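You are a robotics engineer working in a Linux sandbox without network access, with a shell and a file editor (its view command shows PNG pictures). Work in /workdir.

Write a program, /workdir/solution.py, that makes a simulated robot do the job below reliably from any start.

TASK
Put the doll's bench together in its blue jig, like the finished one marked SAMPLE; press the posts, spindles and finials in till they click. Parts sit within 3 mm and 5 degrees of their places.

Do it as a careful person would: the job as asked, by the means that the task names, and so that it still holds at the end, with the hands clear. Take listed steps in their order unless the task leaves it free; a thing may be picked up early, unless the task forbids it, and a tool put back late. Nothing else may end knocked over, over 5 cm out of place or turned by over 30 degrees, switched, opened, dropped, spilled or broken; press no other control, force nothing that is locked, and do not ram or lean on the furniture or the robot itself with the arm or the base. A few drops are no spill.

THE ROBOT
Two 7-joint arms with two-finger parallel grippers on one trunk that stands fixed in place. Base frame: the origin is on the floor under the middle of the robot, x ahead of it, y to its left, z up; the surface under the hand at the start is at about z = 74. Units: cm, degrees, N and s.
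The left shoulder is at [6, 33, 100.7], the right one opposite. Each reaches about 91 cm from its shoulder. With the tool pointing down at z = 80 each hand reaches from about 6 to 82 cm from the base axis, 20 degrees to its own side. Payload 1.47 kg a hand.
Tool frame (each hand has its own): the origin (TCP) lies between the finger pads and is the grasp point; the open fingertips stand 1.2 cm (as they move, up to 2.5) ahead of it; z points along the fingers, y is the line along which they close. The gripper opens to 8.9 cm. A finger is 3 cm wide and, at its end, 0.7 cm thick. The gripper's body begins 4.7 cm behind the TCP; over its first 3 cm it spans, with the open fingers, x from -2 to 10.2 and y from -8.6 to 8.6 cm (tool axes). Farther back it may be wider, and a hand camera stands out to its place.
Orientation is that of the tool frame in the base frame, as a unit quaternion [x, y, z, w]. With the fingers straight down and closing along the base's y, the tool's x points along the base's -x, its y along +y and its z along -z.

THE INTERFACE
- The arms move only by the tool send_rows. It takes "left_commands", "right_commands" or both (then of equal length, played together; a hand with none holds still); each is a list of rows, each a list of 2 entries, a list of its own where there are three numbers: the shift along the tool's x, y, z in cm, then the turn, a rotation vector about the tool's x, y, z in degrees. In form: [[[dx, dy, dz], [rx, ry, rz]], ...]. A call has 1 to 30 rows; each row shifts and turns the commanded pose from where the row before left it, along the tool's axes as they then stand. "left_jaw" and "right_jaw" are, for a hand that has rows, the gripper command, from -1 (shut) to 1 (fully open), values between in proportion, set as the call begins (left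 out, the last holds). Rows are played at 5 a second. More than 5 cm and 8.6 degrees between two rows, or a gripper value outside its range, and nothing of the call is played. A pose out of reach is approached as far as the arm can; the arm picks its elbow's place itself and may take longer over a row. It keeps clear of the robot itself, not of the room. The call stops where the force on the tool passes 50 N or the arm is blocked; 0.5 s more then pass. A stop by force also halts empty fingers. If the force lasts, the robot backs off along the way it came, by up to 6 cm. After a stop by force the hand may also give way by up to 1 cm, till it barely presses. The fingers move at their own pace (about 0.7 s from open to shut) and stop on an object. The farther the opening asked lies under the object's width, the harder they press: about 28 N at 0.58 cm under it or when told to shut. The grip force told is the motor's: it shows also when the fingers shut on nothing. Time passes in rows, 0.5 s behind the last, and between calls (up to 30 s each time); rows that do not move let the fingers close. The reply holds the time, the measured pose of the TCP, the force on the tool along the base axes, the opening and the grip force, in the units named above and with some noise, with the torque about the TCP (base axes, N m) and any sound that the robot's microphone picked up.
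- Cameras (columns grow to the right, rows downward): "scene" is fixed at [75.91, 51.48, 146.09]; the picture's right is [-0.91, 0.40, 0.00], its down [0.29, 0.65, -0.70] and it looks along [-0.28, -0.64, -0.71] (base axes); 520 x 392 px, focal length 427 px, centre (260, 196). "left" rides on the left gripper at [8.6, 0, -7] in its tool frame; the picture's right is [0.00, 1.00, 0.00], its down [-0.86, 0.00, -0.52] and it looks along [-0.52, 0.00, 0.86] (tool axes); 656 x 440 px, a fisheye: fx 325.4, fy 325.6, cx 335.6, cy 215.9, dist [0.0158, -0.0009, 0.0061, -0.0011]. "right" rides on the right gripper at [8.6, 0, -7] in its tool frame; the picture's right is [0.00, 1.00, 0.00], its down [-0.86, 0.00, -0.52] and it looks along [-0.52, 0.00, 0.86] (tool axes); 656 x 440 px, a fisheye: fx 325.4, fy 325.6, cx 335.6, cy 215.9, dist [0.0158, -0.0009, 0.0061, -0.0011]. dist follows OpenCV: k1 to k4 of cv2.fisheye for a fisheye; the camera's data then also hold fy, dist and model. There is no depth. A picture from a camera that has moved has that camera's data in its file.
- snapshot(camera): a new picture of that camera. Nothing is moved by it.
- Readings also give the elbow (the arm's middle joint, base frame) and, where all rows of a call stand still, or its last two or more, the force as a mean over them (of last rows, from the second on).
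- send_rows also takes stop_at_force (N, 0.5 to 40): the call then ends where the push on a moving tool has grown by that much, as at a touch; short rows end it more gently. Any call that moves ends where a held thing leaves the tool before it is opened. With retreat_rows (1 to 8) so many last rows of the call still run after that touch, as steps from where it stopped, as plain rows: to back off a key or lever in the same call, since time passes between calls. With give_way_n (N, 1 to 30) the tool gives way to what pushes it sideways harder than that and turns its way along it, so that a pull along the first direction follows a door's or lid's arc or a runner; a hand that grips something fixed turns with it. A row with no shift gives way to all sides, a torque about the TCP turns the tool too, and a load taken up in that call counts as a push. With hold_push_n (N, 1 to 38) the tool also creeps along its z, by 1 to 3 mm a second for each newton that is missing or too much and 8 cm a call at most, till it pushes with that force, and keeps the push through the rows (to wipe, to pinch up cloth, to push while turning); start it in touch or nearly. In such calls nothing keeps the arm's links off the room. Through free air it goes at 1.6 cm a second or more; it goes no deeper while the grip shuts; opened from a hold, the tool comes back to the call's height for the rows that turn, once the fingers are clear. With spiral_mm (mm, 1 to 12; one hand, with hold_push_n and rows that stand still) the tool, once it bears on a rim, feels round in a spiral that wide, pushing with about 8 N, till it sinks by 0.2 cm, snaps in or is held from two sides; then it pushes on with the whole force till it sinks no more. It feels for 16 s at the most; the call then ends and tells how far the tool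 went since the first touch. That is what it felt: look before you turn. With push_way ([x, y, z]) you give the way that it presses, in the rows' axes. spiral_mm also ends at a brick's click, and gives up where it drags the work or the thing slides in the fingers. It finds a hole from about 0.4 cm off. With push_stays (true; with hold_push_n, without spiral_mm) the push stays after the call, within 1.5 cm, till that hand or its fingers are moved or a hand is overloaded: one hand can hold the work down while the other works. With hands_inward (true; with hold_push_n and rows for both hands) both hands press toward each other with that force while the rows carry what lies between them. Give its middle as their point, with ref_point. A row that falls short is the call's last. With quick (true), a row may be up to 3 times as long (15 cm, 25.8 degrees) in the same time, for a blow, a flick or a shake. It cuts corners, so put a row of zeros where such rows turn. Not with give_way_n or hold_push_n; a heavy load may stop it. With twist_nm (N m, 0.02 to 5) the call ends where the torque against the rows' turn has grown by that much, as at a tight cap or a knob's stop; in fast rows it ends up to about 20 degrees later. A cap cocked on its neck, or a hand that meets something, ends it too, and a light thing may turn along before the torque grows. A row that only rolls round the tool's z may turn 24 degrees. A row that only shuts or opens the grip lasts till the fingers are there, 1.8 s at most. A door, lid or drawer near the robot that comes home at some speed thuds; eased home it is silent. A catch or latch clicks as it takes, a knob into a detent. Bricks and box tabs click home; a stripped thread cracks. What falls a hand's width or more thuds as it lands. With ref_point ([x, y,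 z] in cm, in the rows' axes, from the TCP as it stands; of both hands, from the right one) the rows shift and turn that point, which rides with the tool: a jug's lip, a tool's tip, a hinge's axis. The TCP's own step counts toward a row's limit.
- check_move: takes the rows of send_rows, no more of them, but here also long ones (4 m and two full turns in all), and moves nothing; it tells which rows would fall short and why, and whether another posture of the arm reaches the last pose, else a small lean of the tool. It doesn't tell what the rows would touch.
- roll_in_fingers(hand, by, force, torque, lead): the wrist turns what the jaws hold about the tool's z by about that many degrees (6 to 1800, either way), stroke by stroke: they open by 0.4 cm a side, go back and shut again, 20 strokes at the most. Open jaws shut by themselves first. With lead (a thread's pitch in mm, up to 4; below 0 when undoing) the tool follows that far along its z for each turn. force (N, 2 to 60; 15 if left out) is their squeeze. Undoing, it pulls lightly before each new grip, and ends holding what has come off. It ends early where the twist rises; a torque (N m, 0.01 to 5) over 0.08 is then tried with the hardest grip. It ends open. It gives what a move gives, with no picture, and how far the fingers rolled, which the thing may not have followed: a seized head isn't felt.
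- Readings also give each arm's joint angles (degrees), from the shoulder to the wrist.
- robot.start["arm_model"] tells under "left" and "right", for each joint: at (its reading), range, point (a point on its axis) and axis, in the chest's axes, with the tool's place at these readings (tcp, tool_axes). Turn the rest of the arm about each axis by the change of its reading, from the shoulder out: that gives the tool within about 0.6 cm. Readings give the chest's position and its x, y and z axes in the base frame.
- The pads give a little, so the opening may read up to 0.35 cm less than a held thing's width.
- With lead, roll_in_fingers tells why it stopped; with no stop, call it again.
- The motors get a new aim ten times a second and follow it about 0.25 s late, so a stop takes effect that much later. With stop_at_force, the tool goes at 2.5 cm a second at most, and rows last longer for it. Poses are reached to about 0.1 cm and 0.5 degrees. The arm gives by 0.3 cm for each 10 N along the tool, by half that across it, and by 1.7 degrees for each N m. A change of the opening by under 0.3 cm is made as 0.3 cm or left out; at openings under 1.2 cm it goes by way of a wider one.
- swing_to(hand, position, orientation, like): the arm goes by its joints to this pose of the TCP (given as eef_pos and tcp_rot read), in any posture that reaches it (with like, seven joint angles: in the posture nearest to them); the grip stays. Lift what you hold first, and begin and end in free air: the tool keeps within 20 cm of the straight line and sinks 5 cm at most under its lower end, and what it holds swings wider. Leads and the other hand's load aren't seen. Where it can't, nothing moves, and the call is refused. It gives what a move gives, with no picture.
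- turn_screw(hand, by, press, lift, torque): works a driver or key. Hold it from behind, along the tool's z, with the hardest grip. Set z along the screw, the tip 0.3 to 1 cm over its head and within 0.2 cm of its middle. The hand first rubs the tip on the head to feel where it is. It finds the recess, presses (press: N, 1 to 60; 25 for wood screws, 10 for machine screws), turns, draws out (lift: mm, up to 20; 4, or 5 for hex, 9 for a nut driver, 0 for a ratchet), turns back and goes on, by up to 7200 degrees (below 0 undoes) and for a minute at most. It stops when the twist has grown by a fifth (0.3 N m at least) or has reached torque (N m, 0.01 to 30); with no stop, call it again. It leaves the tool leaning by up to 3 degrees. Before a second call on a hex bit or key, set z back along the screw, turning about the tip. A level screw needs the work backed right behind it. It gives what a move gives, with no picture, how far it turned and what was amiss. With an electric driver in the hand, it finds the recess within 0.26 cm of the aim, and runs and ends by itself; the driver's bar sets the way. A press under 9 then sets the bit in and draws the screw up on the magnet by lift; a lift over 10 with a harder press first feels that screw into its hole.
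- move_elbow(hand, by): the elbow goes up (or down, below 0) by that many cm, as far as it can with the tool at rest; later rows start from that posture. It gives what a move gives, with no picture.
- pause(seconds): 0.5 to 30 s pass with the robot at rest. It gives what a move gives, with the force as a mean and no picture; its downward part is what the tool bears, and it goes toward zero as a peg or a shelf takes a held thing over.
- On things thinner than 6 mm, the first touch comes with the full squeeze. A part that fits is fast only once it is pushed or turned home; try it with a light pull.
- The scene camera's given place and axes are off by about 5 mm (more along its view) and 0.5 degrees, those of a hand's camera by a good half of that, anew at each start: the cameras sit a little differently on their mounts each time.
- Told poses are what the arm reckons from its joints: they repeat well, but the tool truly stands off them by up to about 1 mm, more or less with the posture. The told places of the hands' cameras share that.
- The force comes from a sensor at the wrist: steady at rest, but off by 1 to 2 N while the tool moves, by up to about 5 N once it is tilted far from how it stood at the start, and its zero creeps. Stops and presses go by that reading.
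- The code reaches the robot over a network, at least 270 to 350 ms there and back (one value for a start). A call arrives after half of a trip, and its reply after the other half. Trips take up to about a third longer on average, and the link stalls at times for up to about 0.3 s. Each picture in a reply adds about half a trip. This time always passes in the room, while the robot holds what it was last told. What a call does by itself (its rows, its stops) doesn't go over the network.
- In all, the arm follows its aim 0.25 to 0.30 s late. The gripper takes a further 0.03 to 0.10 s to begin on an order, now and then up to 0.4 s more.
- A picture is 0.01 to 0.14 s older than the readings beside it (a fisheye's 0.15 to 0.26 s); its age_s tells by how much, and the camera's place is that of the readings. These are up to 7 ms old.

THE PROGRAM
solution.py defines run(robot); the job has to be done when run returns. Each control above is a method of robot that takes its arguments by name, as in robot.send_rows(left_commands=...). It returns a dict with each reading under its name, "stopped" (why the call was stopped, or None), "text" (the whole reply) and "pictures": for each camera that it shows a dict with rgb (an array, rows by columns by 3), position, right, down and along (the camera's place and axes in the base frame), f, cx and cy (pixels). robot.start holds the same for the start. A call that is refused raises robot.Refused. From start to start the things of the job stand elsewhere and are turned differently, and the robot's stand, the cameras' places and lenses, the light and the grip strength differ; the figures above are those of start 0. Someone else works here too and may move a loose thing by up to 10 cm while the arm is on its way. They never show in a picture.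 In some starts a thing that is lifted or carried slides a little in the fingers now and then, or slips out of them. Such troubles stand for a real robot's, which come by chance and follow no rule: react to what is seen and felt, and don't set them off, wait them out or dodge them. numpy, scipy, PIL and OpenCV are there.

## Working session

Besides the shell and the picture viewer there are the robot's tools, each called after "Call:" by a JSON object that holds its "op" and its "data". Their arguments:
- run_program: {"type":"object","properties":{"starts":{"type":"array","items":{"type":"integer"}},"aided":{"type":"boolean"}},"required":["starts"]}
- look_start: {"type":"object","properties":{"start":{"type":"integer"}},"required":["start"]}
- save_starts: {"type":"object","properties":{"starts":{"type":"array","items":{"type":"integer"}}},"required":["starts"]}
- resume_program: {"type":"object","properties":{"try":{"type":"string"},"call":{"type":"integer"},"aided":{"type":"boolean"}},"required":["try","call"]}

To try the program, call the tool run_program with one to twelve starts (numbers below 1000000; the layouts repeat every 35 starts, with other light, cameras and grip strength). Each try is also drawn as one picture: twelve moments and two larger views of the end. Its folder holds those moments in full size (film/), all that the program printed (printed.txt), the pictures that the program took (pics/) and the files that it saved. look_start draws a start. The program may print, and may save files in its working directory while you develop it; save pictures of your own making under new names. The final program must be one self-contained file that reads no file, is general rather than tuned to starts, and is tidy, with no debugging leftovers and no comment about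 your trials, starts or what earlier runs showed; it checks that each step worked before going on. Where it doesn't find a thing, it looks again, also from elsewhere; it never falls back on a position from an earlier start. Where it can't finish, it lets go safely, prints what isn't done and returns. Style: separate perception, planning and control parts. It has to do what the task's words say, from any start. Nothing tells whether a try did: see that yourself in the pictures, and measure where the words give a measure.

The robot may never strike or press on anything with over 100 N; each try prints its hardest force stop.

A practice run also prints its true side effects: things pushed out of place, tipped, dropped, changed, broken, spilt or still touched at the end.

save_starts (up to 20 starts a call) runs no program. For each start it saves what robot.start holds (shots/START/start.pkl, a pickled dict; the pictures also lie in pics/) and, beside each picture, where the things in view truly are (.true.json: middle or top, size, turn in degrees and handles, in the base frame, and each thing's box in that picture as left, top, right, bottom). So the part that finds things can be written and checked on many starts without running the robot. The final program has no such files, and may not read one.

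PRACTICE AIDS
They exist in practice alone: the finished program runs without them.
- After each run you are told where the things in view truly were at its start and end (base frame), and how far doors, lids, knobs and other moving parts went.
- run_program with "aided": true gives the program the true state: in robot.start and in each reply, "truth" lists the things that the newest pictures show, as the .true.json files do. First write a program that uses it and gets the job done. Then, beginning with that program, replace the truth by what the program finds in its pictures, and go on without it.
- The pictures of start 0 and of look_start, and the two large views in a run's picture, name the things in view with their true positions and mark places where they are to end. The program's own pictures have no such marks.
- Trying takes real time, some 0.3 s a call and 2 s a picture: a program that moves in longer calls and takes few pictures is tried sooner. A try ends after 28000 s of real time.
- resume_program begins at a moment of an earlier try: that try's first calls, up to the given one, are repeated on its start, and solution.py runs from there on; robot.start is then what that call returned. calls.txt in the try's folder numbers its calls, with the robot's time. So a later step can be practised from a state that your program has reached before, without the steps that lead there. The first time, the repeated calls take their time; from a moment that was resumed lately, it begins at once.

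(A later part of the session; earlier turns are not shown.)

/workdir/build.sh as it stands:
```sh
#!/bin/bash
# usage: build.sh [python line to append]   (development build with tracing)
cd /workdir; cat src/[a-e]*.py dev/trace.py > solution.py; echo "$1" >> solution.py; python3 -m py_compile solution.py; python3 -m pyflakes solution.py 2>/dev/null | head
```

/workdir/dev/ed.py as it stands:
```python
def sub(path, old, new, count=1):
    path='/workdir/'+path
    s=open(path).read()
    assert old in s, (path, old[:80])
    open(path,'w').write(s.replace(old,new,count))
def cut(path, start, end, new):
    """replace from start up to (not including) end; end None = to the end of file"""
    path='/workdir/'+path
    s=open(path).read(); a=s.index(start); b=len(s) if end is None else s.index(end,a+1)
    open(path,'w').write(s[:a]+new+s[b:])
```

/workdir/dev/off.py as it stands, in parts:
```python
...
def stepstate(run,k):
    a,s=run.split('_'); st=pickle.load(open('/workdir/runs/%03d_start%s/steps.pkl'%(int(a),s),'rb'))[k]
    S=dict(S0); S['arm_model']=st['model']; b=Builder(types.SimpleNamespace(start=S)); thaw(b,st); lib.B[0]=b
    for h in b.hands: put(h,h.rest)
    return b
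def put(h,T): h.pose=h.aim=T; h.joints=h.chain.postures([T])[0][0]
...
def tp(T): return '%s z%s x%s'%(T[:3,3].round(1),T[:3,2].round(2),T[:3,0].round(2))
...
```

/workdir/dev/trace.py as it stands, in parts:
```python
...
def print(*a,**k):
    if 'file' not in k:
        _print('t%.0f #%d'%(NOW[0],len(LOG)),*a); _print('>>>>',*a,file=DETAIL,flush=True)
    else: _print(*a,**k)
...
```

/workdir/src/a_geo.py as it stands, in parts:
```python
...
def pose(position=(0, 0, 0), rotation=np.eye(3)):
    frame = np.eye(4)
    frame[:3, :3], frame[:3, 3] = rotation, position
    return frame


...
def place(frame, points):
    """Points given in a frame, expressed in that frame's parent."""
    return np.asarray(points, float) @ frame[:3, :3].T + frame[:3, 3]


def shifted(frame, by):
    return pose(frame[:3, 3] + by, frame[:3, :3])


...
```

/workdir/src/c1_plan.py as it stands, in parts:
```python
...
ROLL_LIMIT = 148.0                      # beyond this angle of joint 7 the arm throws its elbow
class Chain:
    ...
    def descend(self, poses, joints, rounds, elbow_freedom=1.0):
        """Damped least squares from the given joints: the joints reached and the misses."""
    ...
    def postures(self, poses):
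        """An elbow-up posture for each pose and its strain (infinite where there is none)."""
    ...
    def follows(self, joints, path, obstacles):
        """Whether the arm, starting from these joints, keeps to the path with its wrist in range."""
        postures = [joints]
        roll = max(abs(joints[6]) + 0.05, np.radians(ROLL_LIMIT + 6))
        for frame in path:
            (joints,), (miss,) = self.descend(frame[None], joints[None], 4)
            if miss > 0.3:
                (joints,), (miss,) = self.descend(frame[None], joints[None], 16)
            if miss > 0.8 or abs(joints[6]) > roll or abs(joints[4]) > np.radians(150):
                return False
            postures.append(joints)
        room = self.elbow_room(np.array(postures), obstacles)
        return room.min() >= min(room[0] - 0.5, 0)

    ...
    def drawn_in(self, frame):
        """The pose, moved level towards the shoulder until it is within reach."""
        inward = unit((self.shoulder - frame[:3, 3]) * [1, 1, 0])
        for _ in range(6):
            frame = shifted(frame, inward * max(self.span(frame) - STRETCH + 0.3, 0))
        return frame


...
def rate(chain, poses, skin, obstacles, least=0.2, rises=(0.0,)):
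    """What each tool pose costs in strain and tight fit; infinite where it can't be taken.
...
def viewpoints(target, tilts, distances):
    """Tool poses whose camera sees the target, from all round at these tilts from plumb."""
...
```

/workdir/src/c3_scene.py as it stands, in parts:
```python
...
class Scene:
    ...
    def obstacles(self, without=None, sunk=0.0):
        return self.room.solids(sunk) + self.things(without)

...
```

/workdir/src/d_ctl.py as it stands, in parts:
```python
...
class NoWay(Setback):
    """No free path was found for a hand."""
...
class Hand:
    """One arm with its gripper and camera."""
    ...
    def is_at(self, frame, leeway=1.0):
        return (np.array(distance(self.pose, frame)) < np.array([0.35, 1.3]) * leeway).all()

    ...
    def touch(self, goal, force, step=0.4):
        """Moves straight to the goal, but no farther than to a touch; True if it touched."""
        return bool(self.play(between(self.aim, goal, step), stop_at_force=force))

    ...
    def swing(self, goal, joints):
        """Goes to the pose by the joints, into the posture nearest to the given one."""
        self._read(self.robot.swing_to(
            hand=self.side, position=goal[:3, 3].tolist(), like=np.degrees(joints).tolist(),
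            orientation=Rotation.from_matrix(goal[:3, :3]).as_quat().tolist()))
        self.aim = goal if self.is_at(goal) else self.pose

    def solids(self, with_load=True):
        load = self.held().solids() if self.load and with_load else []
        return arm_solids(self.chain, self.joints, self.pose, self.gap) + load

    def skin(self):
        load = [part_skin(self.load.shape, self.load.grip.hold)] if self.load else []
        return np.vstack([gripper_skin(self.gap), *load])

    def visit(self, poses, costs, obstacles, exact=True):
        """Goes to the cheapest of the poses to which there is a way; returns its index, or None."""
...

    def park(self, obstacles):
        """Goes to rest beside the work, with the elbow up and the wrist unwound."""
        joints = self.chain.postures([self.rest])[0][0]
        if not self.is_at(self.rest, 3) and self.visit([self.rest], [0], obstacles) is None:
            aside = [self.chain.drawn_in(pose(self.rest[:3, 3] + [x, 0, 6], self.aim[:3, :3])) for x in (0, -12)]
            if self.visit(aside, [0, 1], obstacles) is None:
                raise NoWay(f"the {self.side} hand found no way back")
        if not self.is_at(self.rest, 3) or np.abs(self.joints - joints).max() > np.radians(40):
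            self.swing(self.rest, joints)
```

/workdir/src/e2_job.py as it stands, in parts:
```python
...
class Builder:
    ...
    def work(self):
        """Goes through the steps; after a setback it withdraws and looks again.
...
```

```bash
cd /workdir/dev && python3 - <<'EOF'
from ed import *
p='src/d_ctl.py'
cut(p,'    def park(self, obstacles):',None,'''    def park(self, obstacles):
        """Goes to rest beside the work, with the elbow up and the wrist unwound.

        If no path leads there, it swings round from as high and as far aside as it can get.
        """
        joints, high = self.chain.postures([self.rest])[0][0], shifted(self.rest, 12 * Z)
        if not self.is_at(self.rest, 3) and self.visit([self.rest], [0], obstacles) is None:
            places = [high[:3, 3] - 6 * Z, high[:3, 3] - [12, 0, 6]]
            places += [[*self.aim[:2, 3], high[2, 3]]] * bool(self.other.pose[1, 3] * self.other.outward > 30)
            aside = [self.chain.drawn_in(pose(position, self.aim[:3, :3])) for position in places]
            if self.visit(aside, range(len(aside)), obstacles) is None:
                raise NoWay(f"the {self.side} hand found no way back")
            self.swing(high, joints)
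        if not self.is_at(self.rest, 3) or np.abs(self.joints - joints).max() > np.radians(40):
            self.swing(self.rest, joints)
''')
EOF
cat > t36.py <<'EOF'
# random walks through awkward poses, then back to rest
from off import *
rng=np.random.default_rng(int(sys.argv[1]))
def go(self,path,exact=True):
    j=self.joints
    for f in path:
        j=j.copy(); j[2]*=0.9
        (j,),_=self.chain.descend(f[None],j[None],8,0.5)
    self.pose=self.aim=path[-1]; self.joints=j
SW=[0]
def sw(s,g,j):
    if not s.is_at(s.rest,3) and abs(g[2,3]-s.rest[2,3])>1: SW[0]+=1; print('   swing from',tp(s.pose),np.degrees(s.joints).round())
    put(s,g)
Hand.go=go; Hand.swing=sw
n=neg=bad=0; t0=time.time()
for run,k in (('28_147',44),('28_141',5),('28_144',30),('28_142',12)):
    b=stepstate(run,k); obs=b.scene.obstacles()
    for h in b.hands: h.load=None; h.gap=8.9
    for it in range(int(sys.argv[2])):
        h=b.hands[rng.integers(2)]
        for _ in range(rng.integers(1,4)):
            tgt=place(b.scene.bench,[rng.uniform(-14,14),rng.uniform(-8,8),rng.uniform(0,18)])
            P=viewpoints(tgt,(15,45,60,75,85,110),(16,22,30)); P=P[rng.permutation(len(P))[:40]]
            c=rate(h.chain,P,h.skin(),obs+h.other.solids(),1.0)+rng.uniform(0,3,len(P))
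            h.visit(P,c,obs,False)
        n+=1; neg+=h.joints[5]<0
        try: h.park(obs)
        except NoWay: bad+=1; print('   noway',tp(h.pose),np.degrees(h.joints).round()); put(h,h.rest)
    print(run,n,'neg',neg,'swings',SW[0],'bad',bad,'t%.0f'%(time.time()-t0),flush=True)
EOF
(OMP_NUM_THREADS=1 timeout 570 python3 t36.py 1 100 > /tmp/a.txt 2>&1 &  OMP_NUM_THREADS=1 timeout 570 python3 t36.py 2 100 > /tmp/b.txt 2>&1; wait); cat /tmp/a.txt /tmp/b.txt
```

```text
   noway [ 51.2  15.5 104.9] z[ 0.47 -0.81 -0.36] x[ 0.18 -0.31  0.93] [ 101.  -53.  -83.  119. -170.  -23.  110.]
28_147 100 neg 11 swings 0 bad 1 t62
   noway [52.6  4.1 83.4] z[ 0.81 -0.47 -0.36] x[ 0.31 -0.18  0.93] [  28.   16.    4.  139. -170.   44.  170.]
   noway [46.6  6.9 90.2] z[ 0.78 -0.   -0.63] x[-0.63  0.   -0.78] [  91.   17.  -32.  138.   89.  -35. -170.]
28_141 200 neg 16 swings 0 bad 3 t136
   noway [ 52.3 -10.6  99.9] z[ 0.93 -0.   -0.36] x[0.36 0.   0.93] [ -54.  -52.   86.  128.  170.   -3. -113.]
   swing from [ 56.   55.  106.7] z[ 0.63 -0.   -0.78] x[0.78 0.   0.63] [-22.  -9.  -6. 125.  31.  33. -49.]
28_144 300 neg 22 swings 1 bad 4 t208
   noway [ 59.4  -0.9 102.9] z[ 0.57  0.15 -0.81] x[-0.78 -0.21 -0.59] [  32.   60.   54.   31.  101.  -86. -170.]
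   noway [62.2 18.  99.9] z[ 0.23 -0.84 -0.48] x[-0.13  0.47 -0.87] [ 10.  46. -31.  77. -95. -84. 170.]
28_142 400 neg 30 swings 1 bad 6 t280
   noway [63.3  5.8 93.1] z[ 0.81 -0.47 -0.36] x[ 0.31 -0.18  0.93] [  21.   16.    4.  118.  169.   24. -170.]
   noway [ 62.  -10.   89.8] z[ 0.86 -0.5  -0.1 ] x[ 0.09 -0.05  0.99] [  77.   41.  -40.  111.  170.   44. -165.]
   noway [ 55.2 -29.   86.6] z[ 0.7  0.7 -0.1] x[0.07 0.07 0.99] [ -91.   97.   71.  119. -170.  -15.   62.]
   noway [59.3 -8.4 96.2] z[ 0.81 -0.47 -0.36] x[ 0.31 -0.18  0.93] [  55.   21.  -18.  107. -160.   16.  170.]
   noway [57.3 -1.6 91.3] z[ 0.7 -0.7 -0.1] x[ 0.07 -0.07  0.99] [  22.   19.    7.  131.  160.   54. -170.]
28_147 100 neg 3 swings 0 bad 5 t102
   noway [61.2  4.  86.2] z[ 0.42 -0.42 -0.81] x[-0.57  0.57 -0.59] [  37.   77.   47.   31.   97.  -89. -170.]
   noway [62.2 12.  84.9] z[ 0.66  0.66 -0.36] x[0.25 0.25 0.93] [  41.   39.   -3.   98.  164.   27. -166.]
28_141 200 neg 7 swings 0 bad 7 t178
   noway [59.5  1.5 86.1] z[ 0.67 -0.39 -0.63] x[-0.55  0.31 -0.78] [ 41.  25. -10. 108. 169.   4.  15.]
   noway [59.7 10.2 99.8] z[-0.   -0.59 -0.81] x[-0.    0.81 -0.59] [  27.   62.  -61.   38. -100.  -90.  170.]
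   noway [52.9  2.9 91.8] z[ 0.59  0.   -0.81] x[-0.81 -0.   -0.59] [  12.   49.   63.   91.   94.  -69. -170.]
   noway [56.8 -4.5 98.6] z[ 0.11 -0.11 -0.99] x[ 0.7  -0.7   0.16] [  43.   72.  -93.   21. -109.  -90.  170.]
28_144 300 neg 13 swings 0 bad 11 t283
   noway [67.2  9.  98.3] z[ 0.   -0.87 -0.48] x[ 0.    0.48 -0.87] [ 10.  67. -28.  36. -93. -90. 170.]
28_142 400 neg 19 swings 0 bad 12 t324
```

```bash
cd /workdir/dev && python3 - <<'EOF'
from ed import *
p='src/d_ctl.py'
cut(p,'    def park(self, obstacles):',None,'''    def park(self, obstacles):
        """Goes to rest beside the work, with the elbow up and the wrist unwound.

        If no path leads there, it swings round from aside, or else from high above the work.
        """
        joints, high = self.chain.postures([self.rest])[0][0], shifted(self.rest, 12 * Z)
        if not self.is_at(self.rest, 3) and self.visit([self.rest], [0], obstacles) is None:
            *aside, above = (self.chain.drawn_in(pose(position, self.aim[:3, :3])) for position in (
                high[:3, 3] - 6 * Z, high[:3, 3] - [12, 0, 6], [*self.aim[:2, 3], high[2, 3]]))
            if self.visit(aside, [0, 1], obstacles) is None and (
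                    self.other.pose[1, 3] * self.other.outward < 30
                    or self.touch(above, 12, 0.5) or self.pose[2, 3] < high[2, 3] - 6):
                raise NoWay(f"the {self.side} hand found no way back")
            self.swing(high, joints)
        if not self.is_at(self.rest, 3) or np.abs(self.joints - joints).max() > np.radians(40):
            self.swing(self.rest, joints)
''')
p='src/c1_plan.py'
sub(p,"""        roll = max(abs(joints[6]) + 0.05, np.radians(ROLL_LIMIT + 6))
""","""        rolls = np.maximum(np.abs(joints[[4, 6]]) + 0.05, np.radians([150, ROLL_LIMIT + 6]))
""")
sub(p,"if miss > 0.8 or abs(joints[6]) > roll or abs(joints[4]) > np.radians(150):","if miss > 0.8 or (np.abs(joints[[4, 6]]) > rolls).any():")
EOF
sed -i 's/^Hand.go=go; Hand.swing=sw/Hand.go=go; Hand.swing=sw; Hand.touch=lambda s,g,f,st=0:go(s,between(s.aim,g))/' t36.py
(OMP_NUM_THREADS=1 timeout 570 python3 t36.py 1 100 > /tmp/a.txt 2>&1 &  OMP_NUM_THREADS=1 timeout 570 python3 t36.py 2 100 > /tmp/b.txt 2>&1; wait); cat /tmp/a.txt /tmp/b.txt
```

```text
28_147 100 neg 11 swings 0 bad 0 t46
   swing from [ 46.6   6.9 112.7] z[ 0.78 -0.   -0.63] x[-0.63 -0.   -0.78] [  72.    0.  -15.  105.  128.  -55. -170.]
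28_141 200 neg 16 swings 1 bad 0 t91
   swing from [ 56.   55.  106.7] z[ 0.63 -0.   -0.78] x[0.78 0.   0.63] [-22.  -9.  -6. 125.  31.  33. -49.]
28_144 300 neg 21 swings 2 bad 0 t131
   swing from [ 59.4  -0.9 112.7] z[ 0.57  0.15 -0.81] x[-0.78 -0.21 -0.59] [  33.   55.   57.   27.   99.  -90. -170.]
   swing from [ 62.2  18.  112.7] z[ 0.23 -0.84 -0.48] x[-0.13  0.47 -0.87] [  7.  43. -31.  56. -98. -90. 170.]
28_142 400 neg 29 swings 4 bad 0 t191
   swing from [ 62.  -10.  112.7] z[ 0.86 -0.5  -0.1 ] x[ 0.09 -0.05  0.99] [  96.   31.  -67.   95.  170.   12. -149.]
   swing from [ 56.  -55.  106.7] z[ 0.7  0.7 -0.1] x[0.07 0.07 0.99] [ -78.   57.   50.   74. -132.  -70.   69.]
28_147 100 neg 3 swings 2 bad 0 t58
   swing from [ 59.2   2.7 112.7] z[ 0.42 -0.42 -0.81] x[-0.57  0.57 -0.59] [  40.   65.   50.    9.  101.  -90. -170.]
28_141 200 neg 7 swings 3 bad 0 t104
   swing from [ 59.7  10.2 112.7] z[-0.   -0.59 -0.81] x[-0.    0.81 -0.59] [ 16.  62. -59.   8. -98. -90. 170.]
   swing from [ 52.9   2.9 112.7] z[ 0.59  0.   -0.81] x[-0.81 -0.   -0.59] [  21.   44.   68.   54.  104.  -86. -170.]
   swing from [ 56.8  -4.5 112.7] z[ 0.11 -0.11 -0.99] x[ 0.7  -0.7   0.16] [  52.   64.  -89.   33. -118.  -89.  170.]
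28_144 300 neg 13 swings 6 bad 0 t178
   swing from [ 67.2   9.  112.7] z[ 0.   -0.87 -0.48] x[ 0.    0.48 -0.87] [ 12.  55. -29.  37. -97. -90. 170.]
28_142 400 neg 19 swings 7 bad 0 t220
```

```bash
cd /workdir && ./build.sh && for s in 141 142 144 146; do echo == $s; grep -v '^      ' runs/028_start$s/detail.txt | grep -c '^  measure'; grep -E '^(PUT|SHOVE|HANDOVER|>>>>)' runs/028_start$s/detail.txt | cut -c1-100; grep -o 'F\[[^]]*\]' runs/028_start$s/detail.txt | tr -d 'F[]' | awk '{f=sqrt($1*$1+$2*$2+$3*$3); if(f>m)m=f}END{print "max force",m}'; done; rm -f runs/02[1-4]_*/log.pkl.old
```

```text
== 141
33
PUT [42.   6.  75.3] yaw 90.0 tilt 0.0 2.3
>>>> The bench is put together.
>>>> real 2640 cpu 93 MB 262
max force 22.4216
== 142
31
>>>> The bench is put together.
>>>> real 2495 cpu 92 MB 267
max force 19.5433
== 144
35
PUT [42.    7.5  74.73] yaw -90.0 tilt 90.0 2.1
>>>> Setback: the finial is no longer where it was seen
>>>> The bench is put together.
>>>> real 2769 cpu 111 MB 269
max force 22.2045
== 146
38
PUT [42.    0.   75.27] yaw 90.0 tilt 0.0 2.4
PUT [42.    1.5  74.74] yaw -90.0 tilt 90.0 1.6
>>>> The bench is put together.
>>>> real 2972 cpu 122 MB 268
max force 23.6275
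```

Call:
{"op": "run_program", "data": {"starts": [143,147,149,153,154,159]}}

```text
start 143: the program ran to its end; ended at 1687 s after 729 calls; force stops 0; side effects: none; picture: runs/029_start143/film.png
truly, at the start (base frame, cm): blue leg jig middle [68.3, 0.8, 76.7], turned 104.0 degrees; doll bench leg middle [60.0, 29.2, 79.4], turned -90.0 degrees; doll bench leg middle [60.0, 24.8, 79.4], turned -90.0 degrees; doll bench leg middle [60.0, 20.4, 79.4], turned -90.0 degrees; doll bench leg middle [60.0, 16.0, 79.4], turned -90.0 degrees; doll bench seat middle [49.8, -14.2, 75.6], turned 49.0 degrees; crest rail middle [80.3, 31.0, 76.3], turned -177.0 degrees; pale back spindle middle [73.0, -20.5, 79.6], turned -90.0 degrees; pale back spindle middle [73.0, -24.9, 79.6], turned -90.0 degrees; pale back spindle middle [73.0, -29.3, 79.6], turned -90.0 degrees; pale back spindle middle [73.0, -33.7, 79.6], turned -90.0 degrees; pale back spindle middle [73.0, -38.1, 79.6], turned -90.0 degrees; thick back post middle [73.0, 26.0, 79.6], turned -90.0 degrees; thick back post middle [73.0, 20.0, 79.6], turned -90.0 degrees; acorn finial middle [77.7, -14.1, 75.7], turned -107.0 degrees; acorn finial middle [56.9, -28.5, 75.7], turned -56.0 degrees
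truly, at the end (base frame, cm): blue leg jig middle [68.3, 0.8, 76.7], turned 104.0 degrees; doll bench leg middle [68.2, 9.0, 79.8], turned -46.0 degrees; doll bench leg middle [71.9, -6.6, 79.8], turned -107.0 degrees; doll bench seat middle [68.3, 0.8, 84.0], turned -77.0 degrees; crest rail middle [70.2, 1.2, 93.1], turned 103.0 degrees; pale back spindle middle [68.6, 7.6, 88.2], turned 43.0 degrees; pale back spindle middle [70.2, 1.2, 88.2], turned -76.0 degrees; pale back spindle middle [70.9, -2.0, 88.2], turned 74.0 degrees; pale back spindle middle [69.4, 4.4, 88.2], turned -77.0 degrees; pale back spindle middle [71.7, -5.2, 88.2], turned -61.0 degrees; thick back post middle [67.8, 11.0, 88.2], turned -106.0 degrees; thick back post middle [72.5, -8.5, 88.2], turned -16.0 degrees; acorn finial middle [72.5, -8.5, 95.1], turned 150.0 degrees; acorn finial middle [67.9, 11.0, 95.1], turned 160.0 degrees
t1143 #126 Setback: the finial is no longer where it was seen
t1230 #143 Setback: the fingers did not shut on the finial as they should
t1496 #174 Setback: the finial is no longer where it was seen
t1687 #201 The bench is put together.
t1687 #201 real 3147 cpu 106 MB 266

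start 147: the program ran to its end; ended at 1318 s after 562 calls; force stops 0; side effects: none; picture: runs/029_start147/film.png
truly, at the start (base frame, cm): blue leg jig middle [67.5, -8.0, 76.7], turned -90.0 degrees; doll bench leg middle [60.0, 24.2, 79.4], turned -90.0 degrees; doll bench leg middle [60.0, 19.8, 79.4], turned -90.0 degrees; doll bench leg middle [60.0, 15.4, 79.4], turned -90.0 degrees; doll bench leg middle [60.0, 11.0, 79.4], turned -90.0 degrees; doll bench seat middle [51.3, -16.4, 75.7], turned -44.0 degrees; crest rail middle [80.9, -17.2, 76.3], turned -112.0 degrees; pale back spindle middle [73.0, -25.5, 79.6], turned -90.0 degrees; pale back spindle middle [73.0, -29.9, 79.6], turned -90.0 degrees; pale back spindle middle [73.0, -34.3, 79.6], turned -90.0 degrees; pale back spindle middle [73.0, -38.7, 79.6], turned -90.0 degrees; pale back spindle middle [73.0, -43.1, 79.6], turned -90.0 degrees; thick back post middle [73.0, 21.0, 79.6], turned -90.0 degrees; thick back post middle [73.0, 15.0, 79.6], turned -90.0 degrees; acorn finial middle [67.0, -34.4, 75.7], turned 58.0 degrees; acorn finial middle [61.4, -47.5, 75.7], turned -19.0 degrees
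truly, at the end (base frame, cm): blue leg jig middle [67.5, -8.0, 76.7], turned -90.0 degrees; doll bench leg middle [69.3, 0.0, 79.8], turned 179.0 degrees; doll bench leg middle [69.3, -16.0, 79.8], turned -90.0 degrees; doll bench leg middle [65.7, -16.0, 79.8], turned -105.0 degrees; doll bench seat middle [67.5, -8.0, 84.0], turned -90.0 degrees; crest rail middle [69.4, -8.0, 93.1], turned -90.0 degrees; pale back spindle middle [69.4, -8.1, 88.2], turned -106.0 degrees; pale back spindle middle [69.4, -4.8, 88.2], turned -106.0 degrees; pale back spindle middle [69.4, -11.4, 88.2], turned -75.0 degrees; pale back spindle middle [69.4, -14.7, 88.2], turned -75.0 degrees; pale back spindle middle [69.4, -1.5, 88.2], turned -92.0 degrees; thick back post middle [69.5, 1.9, 88.2], turned -121.0 degrees; thick back post middle [69.4, -18.1, 88.2], turned -90.0 degrees; acorn finial middle [69.4, 2.0, 95.1], turned -155.0 degrees; acorn finial middle [69.4, -18.0, 95.1], turned 150.0 degrees
t1318 #145 The bench is put together.
t1318 #145 real 2494 cpu 76 MB 267

start 149: the program ran to its end; ended at 1741 s after 709 calls; force stops 0; side effects: none; picture: runs/029_start149/film.png
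truly, at the start (base frame, cm): blue leg jig middle [67.5, -3.0, 76.7], turned -90.0 degrees; doll bench leg middle [60.0, 29.2, 79.4], turned -90.0 degrees; doll bench leg middle [60.0, 24.8, 79.4], turned -90.0 degrees; doll bench leg middle [60.0, 20.4, 79.4], turned -90.0 degrees; doll bench leg middle [60.0, 16.0, 79.4], turned -90.0 degrees; doll bench seat middle [53.1, 1.9, 75.8], turned 95.0 degrees; crest rail middle [81.8, 24.8, 76.3], turned -92.0 degrees; pale back spindle middle [73.0, -20.5, 79.6], turned -90.0 degrees; pale back spindle middle [73.0, -24.9, 79.6], turned -90.0 degrees; pale back spindle middle [73.0, -29.3, 79.6], turned -90.0 degrees; pale back spindle middle [73.0, -33.7, 79.6], turned -90.0 degrees; pale back spindle middle [73.0, -38.1, 79.6], turned -90.0 degrees; thick back post middle [73.0, 26.0, 79.6], turned -90.0 degrees; thick back post middle [73.0, 20.0, 79.6], turned -90.0 degrees; acorn finial middle [64.1, -32.7, 75.7], turned 180.0 degrees; acorn finial middle [82.2, -34.0, 75.7], turned 73.0 degrees
truly, at the end (base frame, cm): blue leg jig middle [67.5, -3.0, 76.7], turned -90.0 degrees; doll bench leg middle [69.3, 5.0, 79.8], turned -165.0 degrees; doll bench leg middle [69.3, -11.0, 79.8], turned -135.0 degrees; doll bench seat middle [67.5, -3.0, 84.0], turned -90.0 degrees; crest rail middle [69.4, -2.9, 93.1], turned 90.0 degrees; pale back spindle middle [69.4, 0.3, 88.2], turned -105.0 degrees; pale back spindle middle [69.4, -3.0, 88.2], turned -105.0 degrees; pale back spindle middle [69.4, 3.6, 88.2], turned -104.0 degrees; pale back spindle middle [69.4, -6.3, 88.2], turned -105.0 degrees; pale back spindle middle [69.5, -9.6, 88.2], turned 75.0 degrees; thick back post middle [69.4, 7.0, 88.2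], turned -90.0 degrees; thick back post middle [69.5, -13.0, 88.2], turned -89.0 degrees; acorn finial middle [69.5, -12.9, 95.1], turned 180.0 degrees; acorn finial middle [69.4, 7.1, 95.1], turned 128.0 degrees
t521 #62 Setback: the post slipped out of the fingers
t1539 #156 Setback: the finial is no longer where it was seen
t1739 #183 The bench is put together.
t1739 #183 real 3242 cpu 150 MB 272

start 153: the program ran to its end; ended at 1674 s after 709 calls; force stops 0; side effects: none; picture: runs/029_start153/film.png
truly, at the start (base frame, cm): blue leg jig middle [67.5, 7.0, 76.7], turned -90.0 degrees; doll bench leg middle [60.0, 39.2, 79.4], turned -90.0 degrees; doll bench leg middle [60.0, 34.8, 79.4], turned -90.0 degrees; doll bench leg middle [60.0, 30.4, 79.4], turned -90.0 degrees; doll bench leg middle [60.0, 26.0, 79.4], turned -90.0 degrees; doll bench seat middle [50.9, 20.3, 75.6], turned 103.0 degrees; crest rail middle [79.9, 16.3, 76.3], turned -121.0 degrees; pale back spindle middle [73.0, -10.5, 79.6], turned -90.0 degrees; pale back spindle middle [73.0, -14.9, 79.6], turned -90.0 degrees; pale back spindle middle [73.0, -19.3, 79.6], turned -90.0 degrees; pale back spindle middle [73.0, -23.7, 79.6], turned -90.0 degrees; pale back spindle middle [73.0, -28.1, 79.6], turned -90.0 degrees; thick back post middle [73.0, 36.0, 79.6], turned -90.0 degrees; thick back post middle [73.0, 30.0, 79.6], turned -90.0 degrees; acorn finial middle [82.4, -30.4, 75.7], turned 114.0 degrees; acorn finial middle [64.8, -16.9, 75.7], turned 159.0 degrees
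truly, at the end (base frame, cm): blue leg jig middle [67.5, 7.0, 76.7], turned -90.0 degrees; doll bench leg middle [69.3, -1.0, 79.8], turned 60.0 degrees; doll bench leg middle [69.3, 15.0, 79.8], turned -45.0 degrees; doll bench seat middle [67.6, 6.9, 84.0], turned -90.0 degrees; crest rail middle [69.4, 7.0, 93.1], turned -90.0 degrees; pale back spindle middle [69.5, 10.2, 88.2], turned 164.0 degrees; pale back spindle middle [69.5, 6.9, 88.2], turned 105.0 degrees; pale back spindle middle [69.4, 0.3, 88.2], turned 45.0 degrees; pale back spindle middle [69.4, 3.6, 88.2], turned 44.0 degrees; pale back spindle middle [69.5, 13.5, 88.2], turned -105.0 degrees; thick back post middle [69.5, 16.9, 88.2], turned -105.0 degrees; thick back post middle [69.4, -3.1, 88.2], turned 0.0 degrees; acorn finial middle [69.5, 17.0, 95.1], turned 122.0 degrees; acorn finial middle [69.4, -3.0, 95.1], turned -110.0 degrees
t761 #87 Setback: the spindle slipped out of the fingers
t1488 #160 Setback: the finial is no longer where it was seen
t1674 #185 The bench is put together.
t1674 #185 real 3074 cpu 118 MB 267

start 154: the program ran to its end; ended at 1510 s after 625 calls; force stops 0; side effects: none; picture: runs/029_start154/film.png
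truly, at the start (base frame, cm): blue leg jig middle [67.5, 7.0, 76.7], turned -90.0 degrees; doll bench leg middle [60.0, 39.2, 79.4], turned -90.0 degrees; doll bench leg middle [60.0, 34.8, 79.4], turned -90.0 degrees; doll bench leg middle [60.0, 30.4, 79.4], turned -90.0 degrees; doll bench leg middle [60.0, 26.0, 79.4], turned -90.0 degrees; doll bench seat middle [50.6, -13.0, 75.4], turned 90.0 degrees; crest rail middle [78.0, -10.0, 76.3], turned -98.0 degrees; pale back spindle middle [73.0, -10.5, 79.6], turned -90.0 degrees; pale back spindle middle [73.0, -14.9, 79.6], turned -90.0 degrees; pale back spindle middle [73.0, -19.3, 79.6], turned -90.0 degrees; pale back spindle middle [73.0, -23.7, 79.6], turned -90.0 degrees; pale back spindle middle [73.0, -28.1, 79.6], turned -90.0 degrees; thick back post middle [73.0, 36.0, 79.6], turned -90.0 degrees; thick back post middle [73.0, 30.0, 79.6], turned -90.0 degrees; acorn finial middle [59.8, -30.6, 75.7], turned 73.0 degrees; acorn finial middle [56.9, 1.0, 75.7], turned 148.0 degrees
truly, at the end (base frame, cm): blue leg jig middle [67.5, 7.0, 76.7], turned -90.0 degrees; doll bench leg middle [69.3, -1.0, 79.8], turned 60.0 degrees; doll bench leg middle [69.3, 15.0, 79.8], turned 30.0 degrees; doll bench seat middle [67.5, 7.0, 84.0], turned -90.0 degrees; crest rail middle [69.5, 7.0, 93.1], turned -90.0 degrees; pale back spindle middle [69.4, 0.4, 88.2], turned -91.0 degrees; pale back spindle middle [69.4, 3.7, 88.2], turned -90.0 degrees; pale back spindle middle [69.5, 13.6, 88.2], turned -105.0 degrees; pale back spindle middle [69.5, 10.3, 88.2], turned 31.0 degrees; pale back spindle middle [69.4, 7.0, 88.2], turned -106.0 degrees; thick back post middle [69.4, -3.0, 88.2], turned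 0.0 degrees; thick back post middle [69.5, 17.0, 88.2], turned -105.0 degrees; acorn finial middle [69.4, -3.0, 95.1], turned -150.0 degrees; acorn finial middle [69.5, 17.0, 95.1], turned -179.0 degrees
t1510 #162 The bench is put together.
t1510 #162 real 2897 cpu 126 MB 270

start 159: the program ran to its end; ended at 1553 s after 692 calls; force stops 0; side effects: none; picture: runs/029_start159/film.png
truly, at the start (base frame, cm): blue leg jig middle [62.5, 7.0, 76.7], turned -90.0 degrees; doll bench leg middle [55.0, 39.2, 79.4], turned -90.0 degrees; doll bench leg middle [55.0, 34.8, 79.4], turned -90.0 degrees; doll bench leg middle [55.0, 30.4, 79.4], turned -90.0 degrees; doll bench leg middle [55.0, 26.0, 79.4], turned -90.0 degrees; doll bench seat middle [43.7, 7.8, 75.6], turned -158.0 degrees; crest rail middle [78.3, -5.3, 76.3], turned -101.0 degrees; pale back spindle middle [68.0, -10.5, 79.6], turned -90.0 degrees; pale back spindle middle [68.0, -14.9, 79.6], turned -90.0 degrees; pale back spindle middle [68.0, -19.3, 79.6], turned -90.0 degrees; pale back spindle middle [68.0, -23.7, 79.6], turned -90.0 degrees; pale back spindle middle [68.0, -28.1, 79.6], turned -90.0 degrees; thick back post middle [68.0, 36.0, 79.6], turned -90.0 degrees; thick back post middle [68.0, 30.0, 79.6], turned -90.0 degrees; acorn finial middle [45.6, -1.9, 74.7], turned -174.0 degrees; acorn finial middle [54.0, -10.0, 75.7], turned 94.0 degrees
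truly, at the end (base frame, cm): blue leg jig middle [62.5, 7.0, 76.7], turned -90.0 degrees; doll bench leg middle [64.3, 15.0, 79.8], turned -60.0 degrees; doll bench leg middle [64.3, -1.0, 79.8], turned -165.0 degrees; doll bench seat middle [62.5, 7.0, 84.0], turned -90.0 degrees; crest rail middle [64.4, 7.0, 93.1], turned -90.0 degrees; pale back spindle middle [64.4, 3.7, 88.2], turned -136.0 degrees; pale back spindle middle [64.4, 7.0, 88.2], turned -135.0 degrees; pale back spindle middle [64.4, 13.6, 88.2], turned -135.0 degrees; pale back spindle middle [64.4, 0.4, 88.2], turned -107.0 degrees; pale back spindle middle [64.4, 10.3, 88.2], turned -135.0 degrees; thick back post middle [64.4, 17.0, 88.2], turned 44.0 degrees; thick back post middle [64.4, -3.0, 88.2], turned -150.0 degrees; acorn finial middle [64.4, 17.0, 95.1], turned 179.0 degrees; acorn finial middle [64.4, -3.0, 95.1], turned -32.0 degrees
t409 #55 Setback: the seat slipped out of the fingers
t1176 #142 Setback: the finial is no longer where it was seen
t1387 #172 Setback: the finial is no longer where it was seen
t1553 #195 The bench is put together.
t1553 #195 real 2858 cpu 94 MB 234
```

```bash
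cd /workdir; for r in 029_start143 029_start149 029_start153 029_start159 028_start144; do echo == $r; grep -v '^      [lr] ' runs/$r/detail.txt | grep -v 'picture .* survey' | grep -B6 -A3 -E '^>>>> Setback: the (finial|fingers)' | grep -v '^SURVEY' | cut -c1-150; done
```

```text
== 029_start143
      picture 123 study right
      picture 124 study right
  refit study moved [ 0.01 -0.01  0.01] turn 0.2 sup 0.95 n150
PICK t1138 ('finial', 'right', array([ 77.6, -14.1,  75.7]), 'cost 2.6 lean 30', None)
      picture 125 recheck right
  refit recheck moved [0. 0. 0.] turn 0.0 sup 0.00 n84
>>>> Setback: the finial is no longer where it was seen
    fini [ 82.9 -18.6  75.7] 0.97 | fini [ 56.8 -28.5  75.6] 0.81
STEP 40 t1199.5
--
      picture 140 study right
      picture 141 study right
  refit study moved [ 0.02 -0.    0.  ] turn 0.7 sup 0.94 n154
PICK t1212 ('finial', 'right', array([ 82.9, -18.6,  75.7]), 'cost 3.7 lean 30', None)
      picture 142 recheck right
  refit recheck moved [-0.01 -0.03  0.  ] turn 0.0 sup 0.92 n78
>>>> Setback: the fingers did not shut on the finial as they should
    fini [ 80.4 -22.8  75.8] 0.92 | fini [ 56.9 -28.5  75.7] 0.76
STEP 41 t1287.4
--
PUT [47.06  1.06 74.74] yaw -135.0 tilt 90.0 1.7
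STEP 48 t1476.8
PICK t1477 ('finial', 'left', array([46. ,  0. , 74.7]), 'cost 1.0 lean 0', 13)
      picture 172 study left
      picture 173 study left
  refit study moved [-0.09 -0.34 -0.04] turn 4.3 sup 0.18 n146
>>>> Setback: the finial is no longer where it was seen
    fini [45.7 -0.8 74.7] 0.99
STEP 49 t1550.8
== 029_start149
PUT [46.   13.5  74.73] yaw -90.0 tilt 90.0 1.9
STEP 50 t1522.3
PICK t1522 ('finial', 'left', array([46. , 12. , 74.7]), 'cost 0.9 lean 0', 13)
      picture 154 study left
      picture 155 study left
  refit study moved [-0.33 -0.47 -0.33] turn 173.8 sup 0.29 n148
>>>> Setback: the finial is no longer where it was seen
    fini [45.5 11.4 74.7] 0.98
STEP 51 t1593.3
== 029_start153
PUT [44.5   0.   74.73] yaw 0.0 tilt 90.0 1.6
STEP 50 t1468.7
PICK t1469 ('finial', 'left', array([46. ,  0. , 74.7]), 'cost 0.8 lean 0', 13)
      picture 158 study left
      picture 159 study left
  refit study moved [-0.04 -0.1  -0.03] turn 179.2 sup 0.00 n151
>>>> Setback: the finial is no longer where it was seen
    fini [43.6 -9.9 74.6] 0.98
STEP 51 t1543.2
== 029_start159
STEP 39 t1156.9
STEP 40 t1156.9
PICK t1157 ('finial', 'left', array([ 53.9, -10. ,  75.7]), 'cost 1.1 lean 0', 13)
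      picture 140 study left
      picture 141 study left
  refit study moved [0.   0.   0.06] turn 0.0 sup 0.00 n146
>>>> Setback: the finial is no longer where it was seen
    fini [45.5 -1.9 74.8] 1.00 | fini [ 60.3 -15.7  75.7] 0.86
STEP 41 t1232.9
--
PUT [42.    1.5  74.76] yaw -90.0 tilt 90.0 1.6
STEP 46 t1378.3
PICK t1378 ('finial', 'left', array([42. ,  0. , 74.8]), 'cost 0.9 lean 0', 13)
      picture 170 study left
      picture 171 study left
  refit study moved [ 0.19 -1.01 -0.06] turn 174.6 sup 0.17 n156
>>>> Setback: the finial is no longer where it was seen
    fini [42.4 -0.3 74.7] 0.99
STEP 47 t1444.6
== 028_start144
STEP 40 t1155.2
STEP 41 t1155.2
PICK t1155 ('finial', 'left', array([42. ,  6. , 74.7]), 'cost 0.9 lean 0', 13)
      picture 130 study left
      picture 131 study left
  refit study moved [0.08 0.27 0.08] turn 172.2 sup 0.06 n150
>>>> Setback: the finial is no longer where it was seen
    fini [37.3 13.  74.8] 0.98 | fini [ 51.6 -13.4  75.6] 0.72
STEP 42 t1234.5
```

```bash
cd /workdir && grep -A22 'picture 142 recheck' runs/029_start143/detail.txt | cut -c1-200 | head -14; grep -A14 -E '^PUT' runs/029_start153/detail.txt | cut -c1-200 | tail -18; grep -A8 -E '^PUT' runs/029_start159/detail.txt | cut -c1-200 | tail -12; grep -v '^      ' runs/029_start143/detail.txt | sed -n '/^STEP 41/,/^STEP 48/p' | cut -c1-170
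```

```text
      picture 142 recheck right
  refit recheck moved [-0.01 -0.03  0.  ] turn 0.0 sup 0.92 n78
      r t1222.2 n2 p[ 82.89 -18.6   80.95] e[-0.04  0.06  0.03] a[ 0.   0.2 -0.1] F[ 0.6  1.2 -0.6] g3.94   
      r t1225.8 n12 p[ 82.91 -18.6   77.83] e[-0.02  0.06  0.31] a[ 0.   0.2 -0.1] F[ 0.8  1.4 -0.2] g3.94 [3.5] row 12 (right hand): F; row's line, as far along as the tool got 
      r t1226.9 n1 p[ 82.9  -18.48  77.92] e[-0.01  0.12  0.01] a[0. 0. 0.] F[ 0.8  1.1 -0.8] g3.94   
      r t1228.3 n1 p[ 82.9  -18.48  77.92] e[-0.01  0.12  0.01] a[0.1 0.1 0. ] F[ 1.   1.2 -0.8] g0.00 [-1.0]  
      r t1229.8 n1 p[ 82.9  -18.48  77.92] e[-0.01  0.12  0.01] a[0.1 0.1 0. ] F[ 0.9  1.1 -0.8] g4.01 [-0.101123595505618]  
>>>> Setback: the fingers did not shut on the finial as they should
      r t1232.2 n7 p[ 82.89 -18.5   81.42] e[-0.01 -0.02  0.  ] a[0. 0. 0.] F[ 0.9  1.1 -1. ] g4.01 [12]  
      r t1236.0 n14 p[ 55.94 -54.99 100.63] e[-0.05  0.   -0.07] a[-0.   0.1 -0.2] F[ 0.9  1.  -0.3] g4.01   
      l t1238.4 n7 p[44.7  41.51 97.15] e[-0.04 -0.04  0.04] a[-0.1  0.  -0.1] F[ 0.1 -0.2 -0.4] g8.87   
      picture 143 survey left
      l t1241.1 n6 p[45.75 24.21 97.13] e[-0.02 -0.14  0.02] a[-0.1  0.1 -0. ] F[ 0.  -0.2 -0.3] g8.87   
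      picture 144 survey left
      l t1260.7 n1 p[49.26  2.18 84.96] e[0.01 0.3  0.01] a[ 0.6  0.1 -0.2] F[ 0.3 -0.3 -1.1] g2.79 [-0.3707865168539326]  
      l t1266.3 n24 p[45.57 -0.3  80.86] e[0.04 0.33 0.02] a[ 0.3  0.2 -0.1] F[-0.7 -0.8  2.2] g2.79   
--
PUT [44.5   0.   74.73] yaw 0.0 tilt 90.0 1.6
      r t1465.6 n15 p[46.15  0.02 76.93] e[0.15 0.02 1.01] a[-0.1 -0.3 -0.1] F[ 0.6 -0.3  0.9] g1.43 [3.5] row 14 (right hand): F; row's line, as far along as the tool got 
      r t1467.0 n1 p[46.15  0.03 76.94] e[0.15 0.03 0.02] a[-0.1 -0.3 -0.1] F[ 0.6 -0.1  0.5] g4.00 [-0.1123595505617977]  
      r t1468.7 n4 p[46.05 -0.04 80.4 ] e[ 0.05 -0.04 -0.02] a[-0.2 -0.2 -0.2] F[ 0.5 -0.1  0.3] g4.00   
STEP 50 t1468.7
PICK t1469 ('finial', 'left', array([46. ,  0. , 74.7]), 'cost 0.8 lean 0', 13)
      r t1473.0 n16 p[ 56.03 -55.04 100.79] e[ 0.02 -0.03  0.09] a[ 0.1 -0.1  0.1] F[0.2 0.2 0.6] g4.00   
      l t1478.1 n1 p[ 55.86  54.97 100.85] e[-0.17 -0.02  0.15] a[0.1 0.1 0.1] F[ 0.6 -0.1  0. ] g8.89 [1.0]  
      l t1482.3 n16 p[42.85  1.71 80.95] e[-0.1  -0.05 -0.01] a[0.2 0.  0. ] F[0.5 0.4 0. ] g8.89   
      picture 158 study left
      l t1488.0 n21 p[45.32 -0.38 81.91] e[-0.08 -0.03  0.06] a[ 0.2 -0.   0. ] F[0.2 0.1 1.3] g8.89   
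      picture 159 study left
  refit study moved [-0.04 -0.1  -0.03] turn 179.2 sup 0.00 n151
>>>> Setback: the finial is no longer where it was seen
      l t1490.8 n7 p[45.31 -0.38 85.39] e[-0.01  0.   -0.02] a[-0.1 -0.  -0. ] F[0.3 0.4 1.4] g8.89 [12]  
PUT [42.    1.5  74.76] yaw -90.0 tilt 90.0 1.6
      l t1375.4 n15 p[40.94  0.48 76.52] e[-0.11 -0.07  1.04] a[-0.   0.4 -0.1] F[ 0.1 -1.2  0.3] g1.40 [3.5] row 13 (left hand): F; row's line, as far along as the tool got 
      l t1376.6 n1 p[40.94  0.48 76.51] e[-0.11 -0.07 -0.01] a[-0.   0.4 -0.1] F[ 0.  -1.2  0.2] g4.15 [-0.0561797752808989]  
      l t1378.3 n4 p[40.91  0.46 80.02] e[-0.14 -0.09  0.  ] a[-0.   0.4 -0.1] F[ 0.  -1.4  0. ] g4.15   
STEP 46 t1378.3
PICK t1378 ('finial', 'left', array([42. ,  0. , 74.8]), 'cost 0.9 lean 0', 13)
      l t1380.0 n1 p[40.91  0.47 80.  ] e[-0.14 -0.08 -0.02] a[-0.   0.4 -0.1] F[ 0.1 -1.4  0.3] g8.83 [1.0]  
      l t1381.5 n3 p[38.85  1.73 81.01] e[-0.1  -0.03  0.02] a[-0.1  0.4  0.1] F[ 0.3 -0.8  0. ] g8.83   
      picture 170 study left
STEP 41 t1287.4
PICK t1287 ('finial', 'right', array([ 80.4, -22.8,  75.8]), 'cost 2.1 lean 30', None)
  refit study moved [0.07 0.02 0.01] turn 0.5 sup 0.97 n160
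PICK t1301 ('finial', 'right', array([ 80.4, -22.8,  75.8]), 'cost 2.1 lean 30', None)
  refit recheck moved [-0.02 -0.03  0.  ] turn 0.4 sup 0.95 n84
STEP 42 t1321.7
PUT [44.94 -1.06 74.74] yaw 45.0 tilt 90.0 1.6
STEP 43 t1335.8
PICK t1336 ('finial', 'right', array([46. ,  0. , 74.7]), 'cost 0.9 lean 0', 14)
  refit study moved [ 0.02 -0.17 -0.01] turn 0.1 sup 0.98 n170
PICK t1346 ('finial', 'right', array([46. , -0.2, 74.7]), 'cost 0.9 lean 0', 14)
  refit recheck moved [ 0.01 -0.01  0.  ] turn 0.2 sup 1.00 n74
STEP 44 t1362.1
  watch True lean 90 ray [  6. -24.  -2.]
  measure views 2 base 0.87 n231 [68.19  0.74 76.71] yaw -76.4 tilt 0.4 part 0.81 n100 rel [ 0.13 -0.01  3.04] yaw 105.1 tilt 0.3 rival 0 ['0.81', '0.75']
  miss [[-0.04, 0.13, -1.94]]
  measure views 2 base 0.84 n286 [68.2   0.68 76.73] yaw -76.5 tilt 0.3 part 0.78 n99 rel [-0.08 -0.02  1.07] yaw 105.2 tilt 0.3 rival 0 ['0.78', '0.76']
  miss [[0.03, -0.07, 0.03]]
  lower 3 N depth 0.76 [0.5 1.4 0.1] False
  judge views 2 base 0.90 n200 [68.26  0.78 76.71] yaw -76.5 tilt 0.1 part 0.98 n112 rel [ 0.   -0.09  0.17] yaw -0.0 tilt 0.4 rival 0 ['0.98', '0.97']
STEP 45 t1387.4
PRESS t1387 right cost 2.7 lean 10 15
  push [0.6 1.5 4.8] [ 0.   -0.01 -0.05] False
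  push [0.2 1.3 9.2] [ 0.09  0.04 -0.07] False
  push [ 0.4  1.6 13. ] [ 0.07  0.03 -0.09] False
  push [ 0.2  1.2 17.1] [ 0.1   0.05 -0.11] False
  push [ 0.4  0.6 21.4] [ 0.1   0.04 -0.2 ] True
STEP 46 t1432.0
PICK t1432 ('finial', 'right', array([ 56.9, -28.5,  75.7]), 'cost 2.6 lean 1', None)
  refit study moved [0.01 0.01 0.06] turn 0.9 sup 0.85 n156
PICK t1447 ('finial', 'right', array([ 56.9, -28.5,  75.8]), 'cost 2.5 lean 0', None)
  refit recheck moved [ 0.03 -0.04  0.  ] turn 0.1 sup 0.92 n86
STEP 47 t1463.8
PUT [47.06  1.06 74.74] yaw -135.0 tilt 90.0 1.7
STEP 48 t1476.8
```

```bash
cd /workdir/dev && python3 show.py 29_143 "[140,141,142]" 3 0.8
```

```text
(no output)
```

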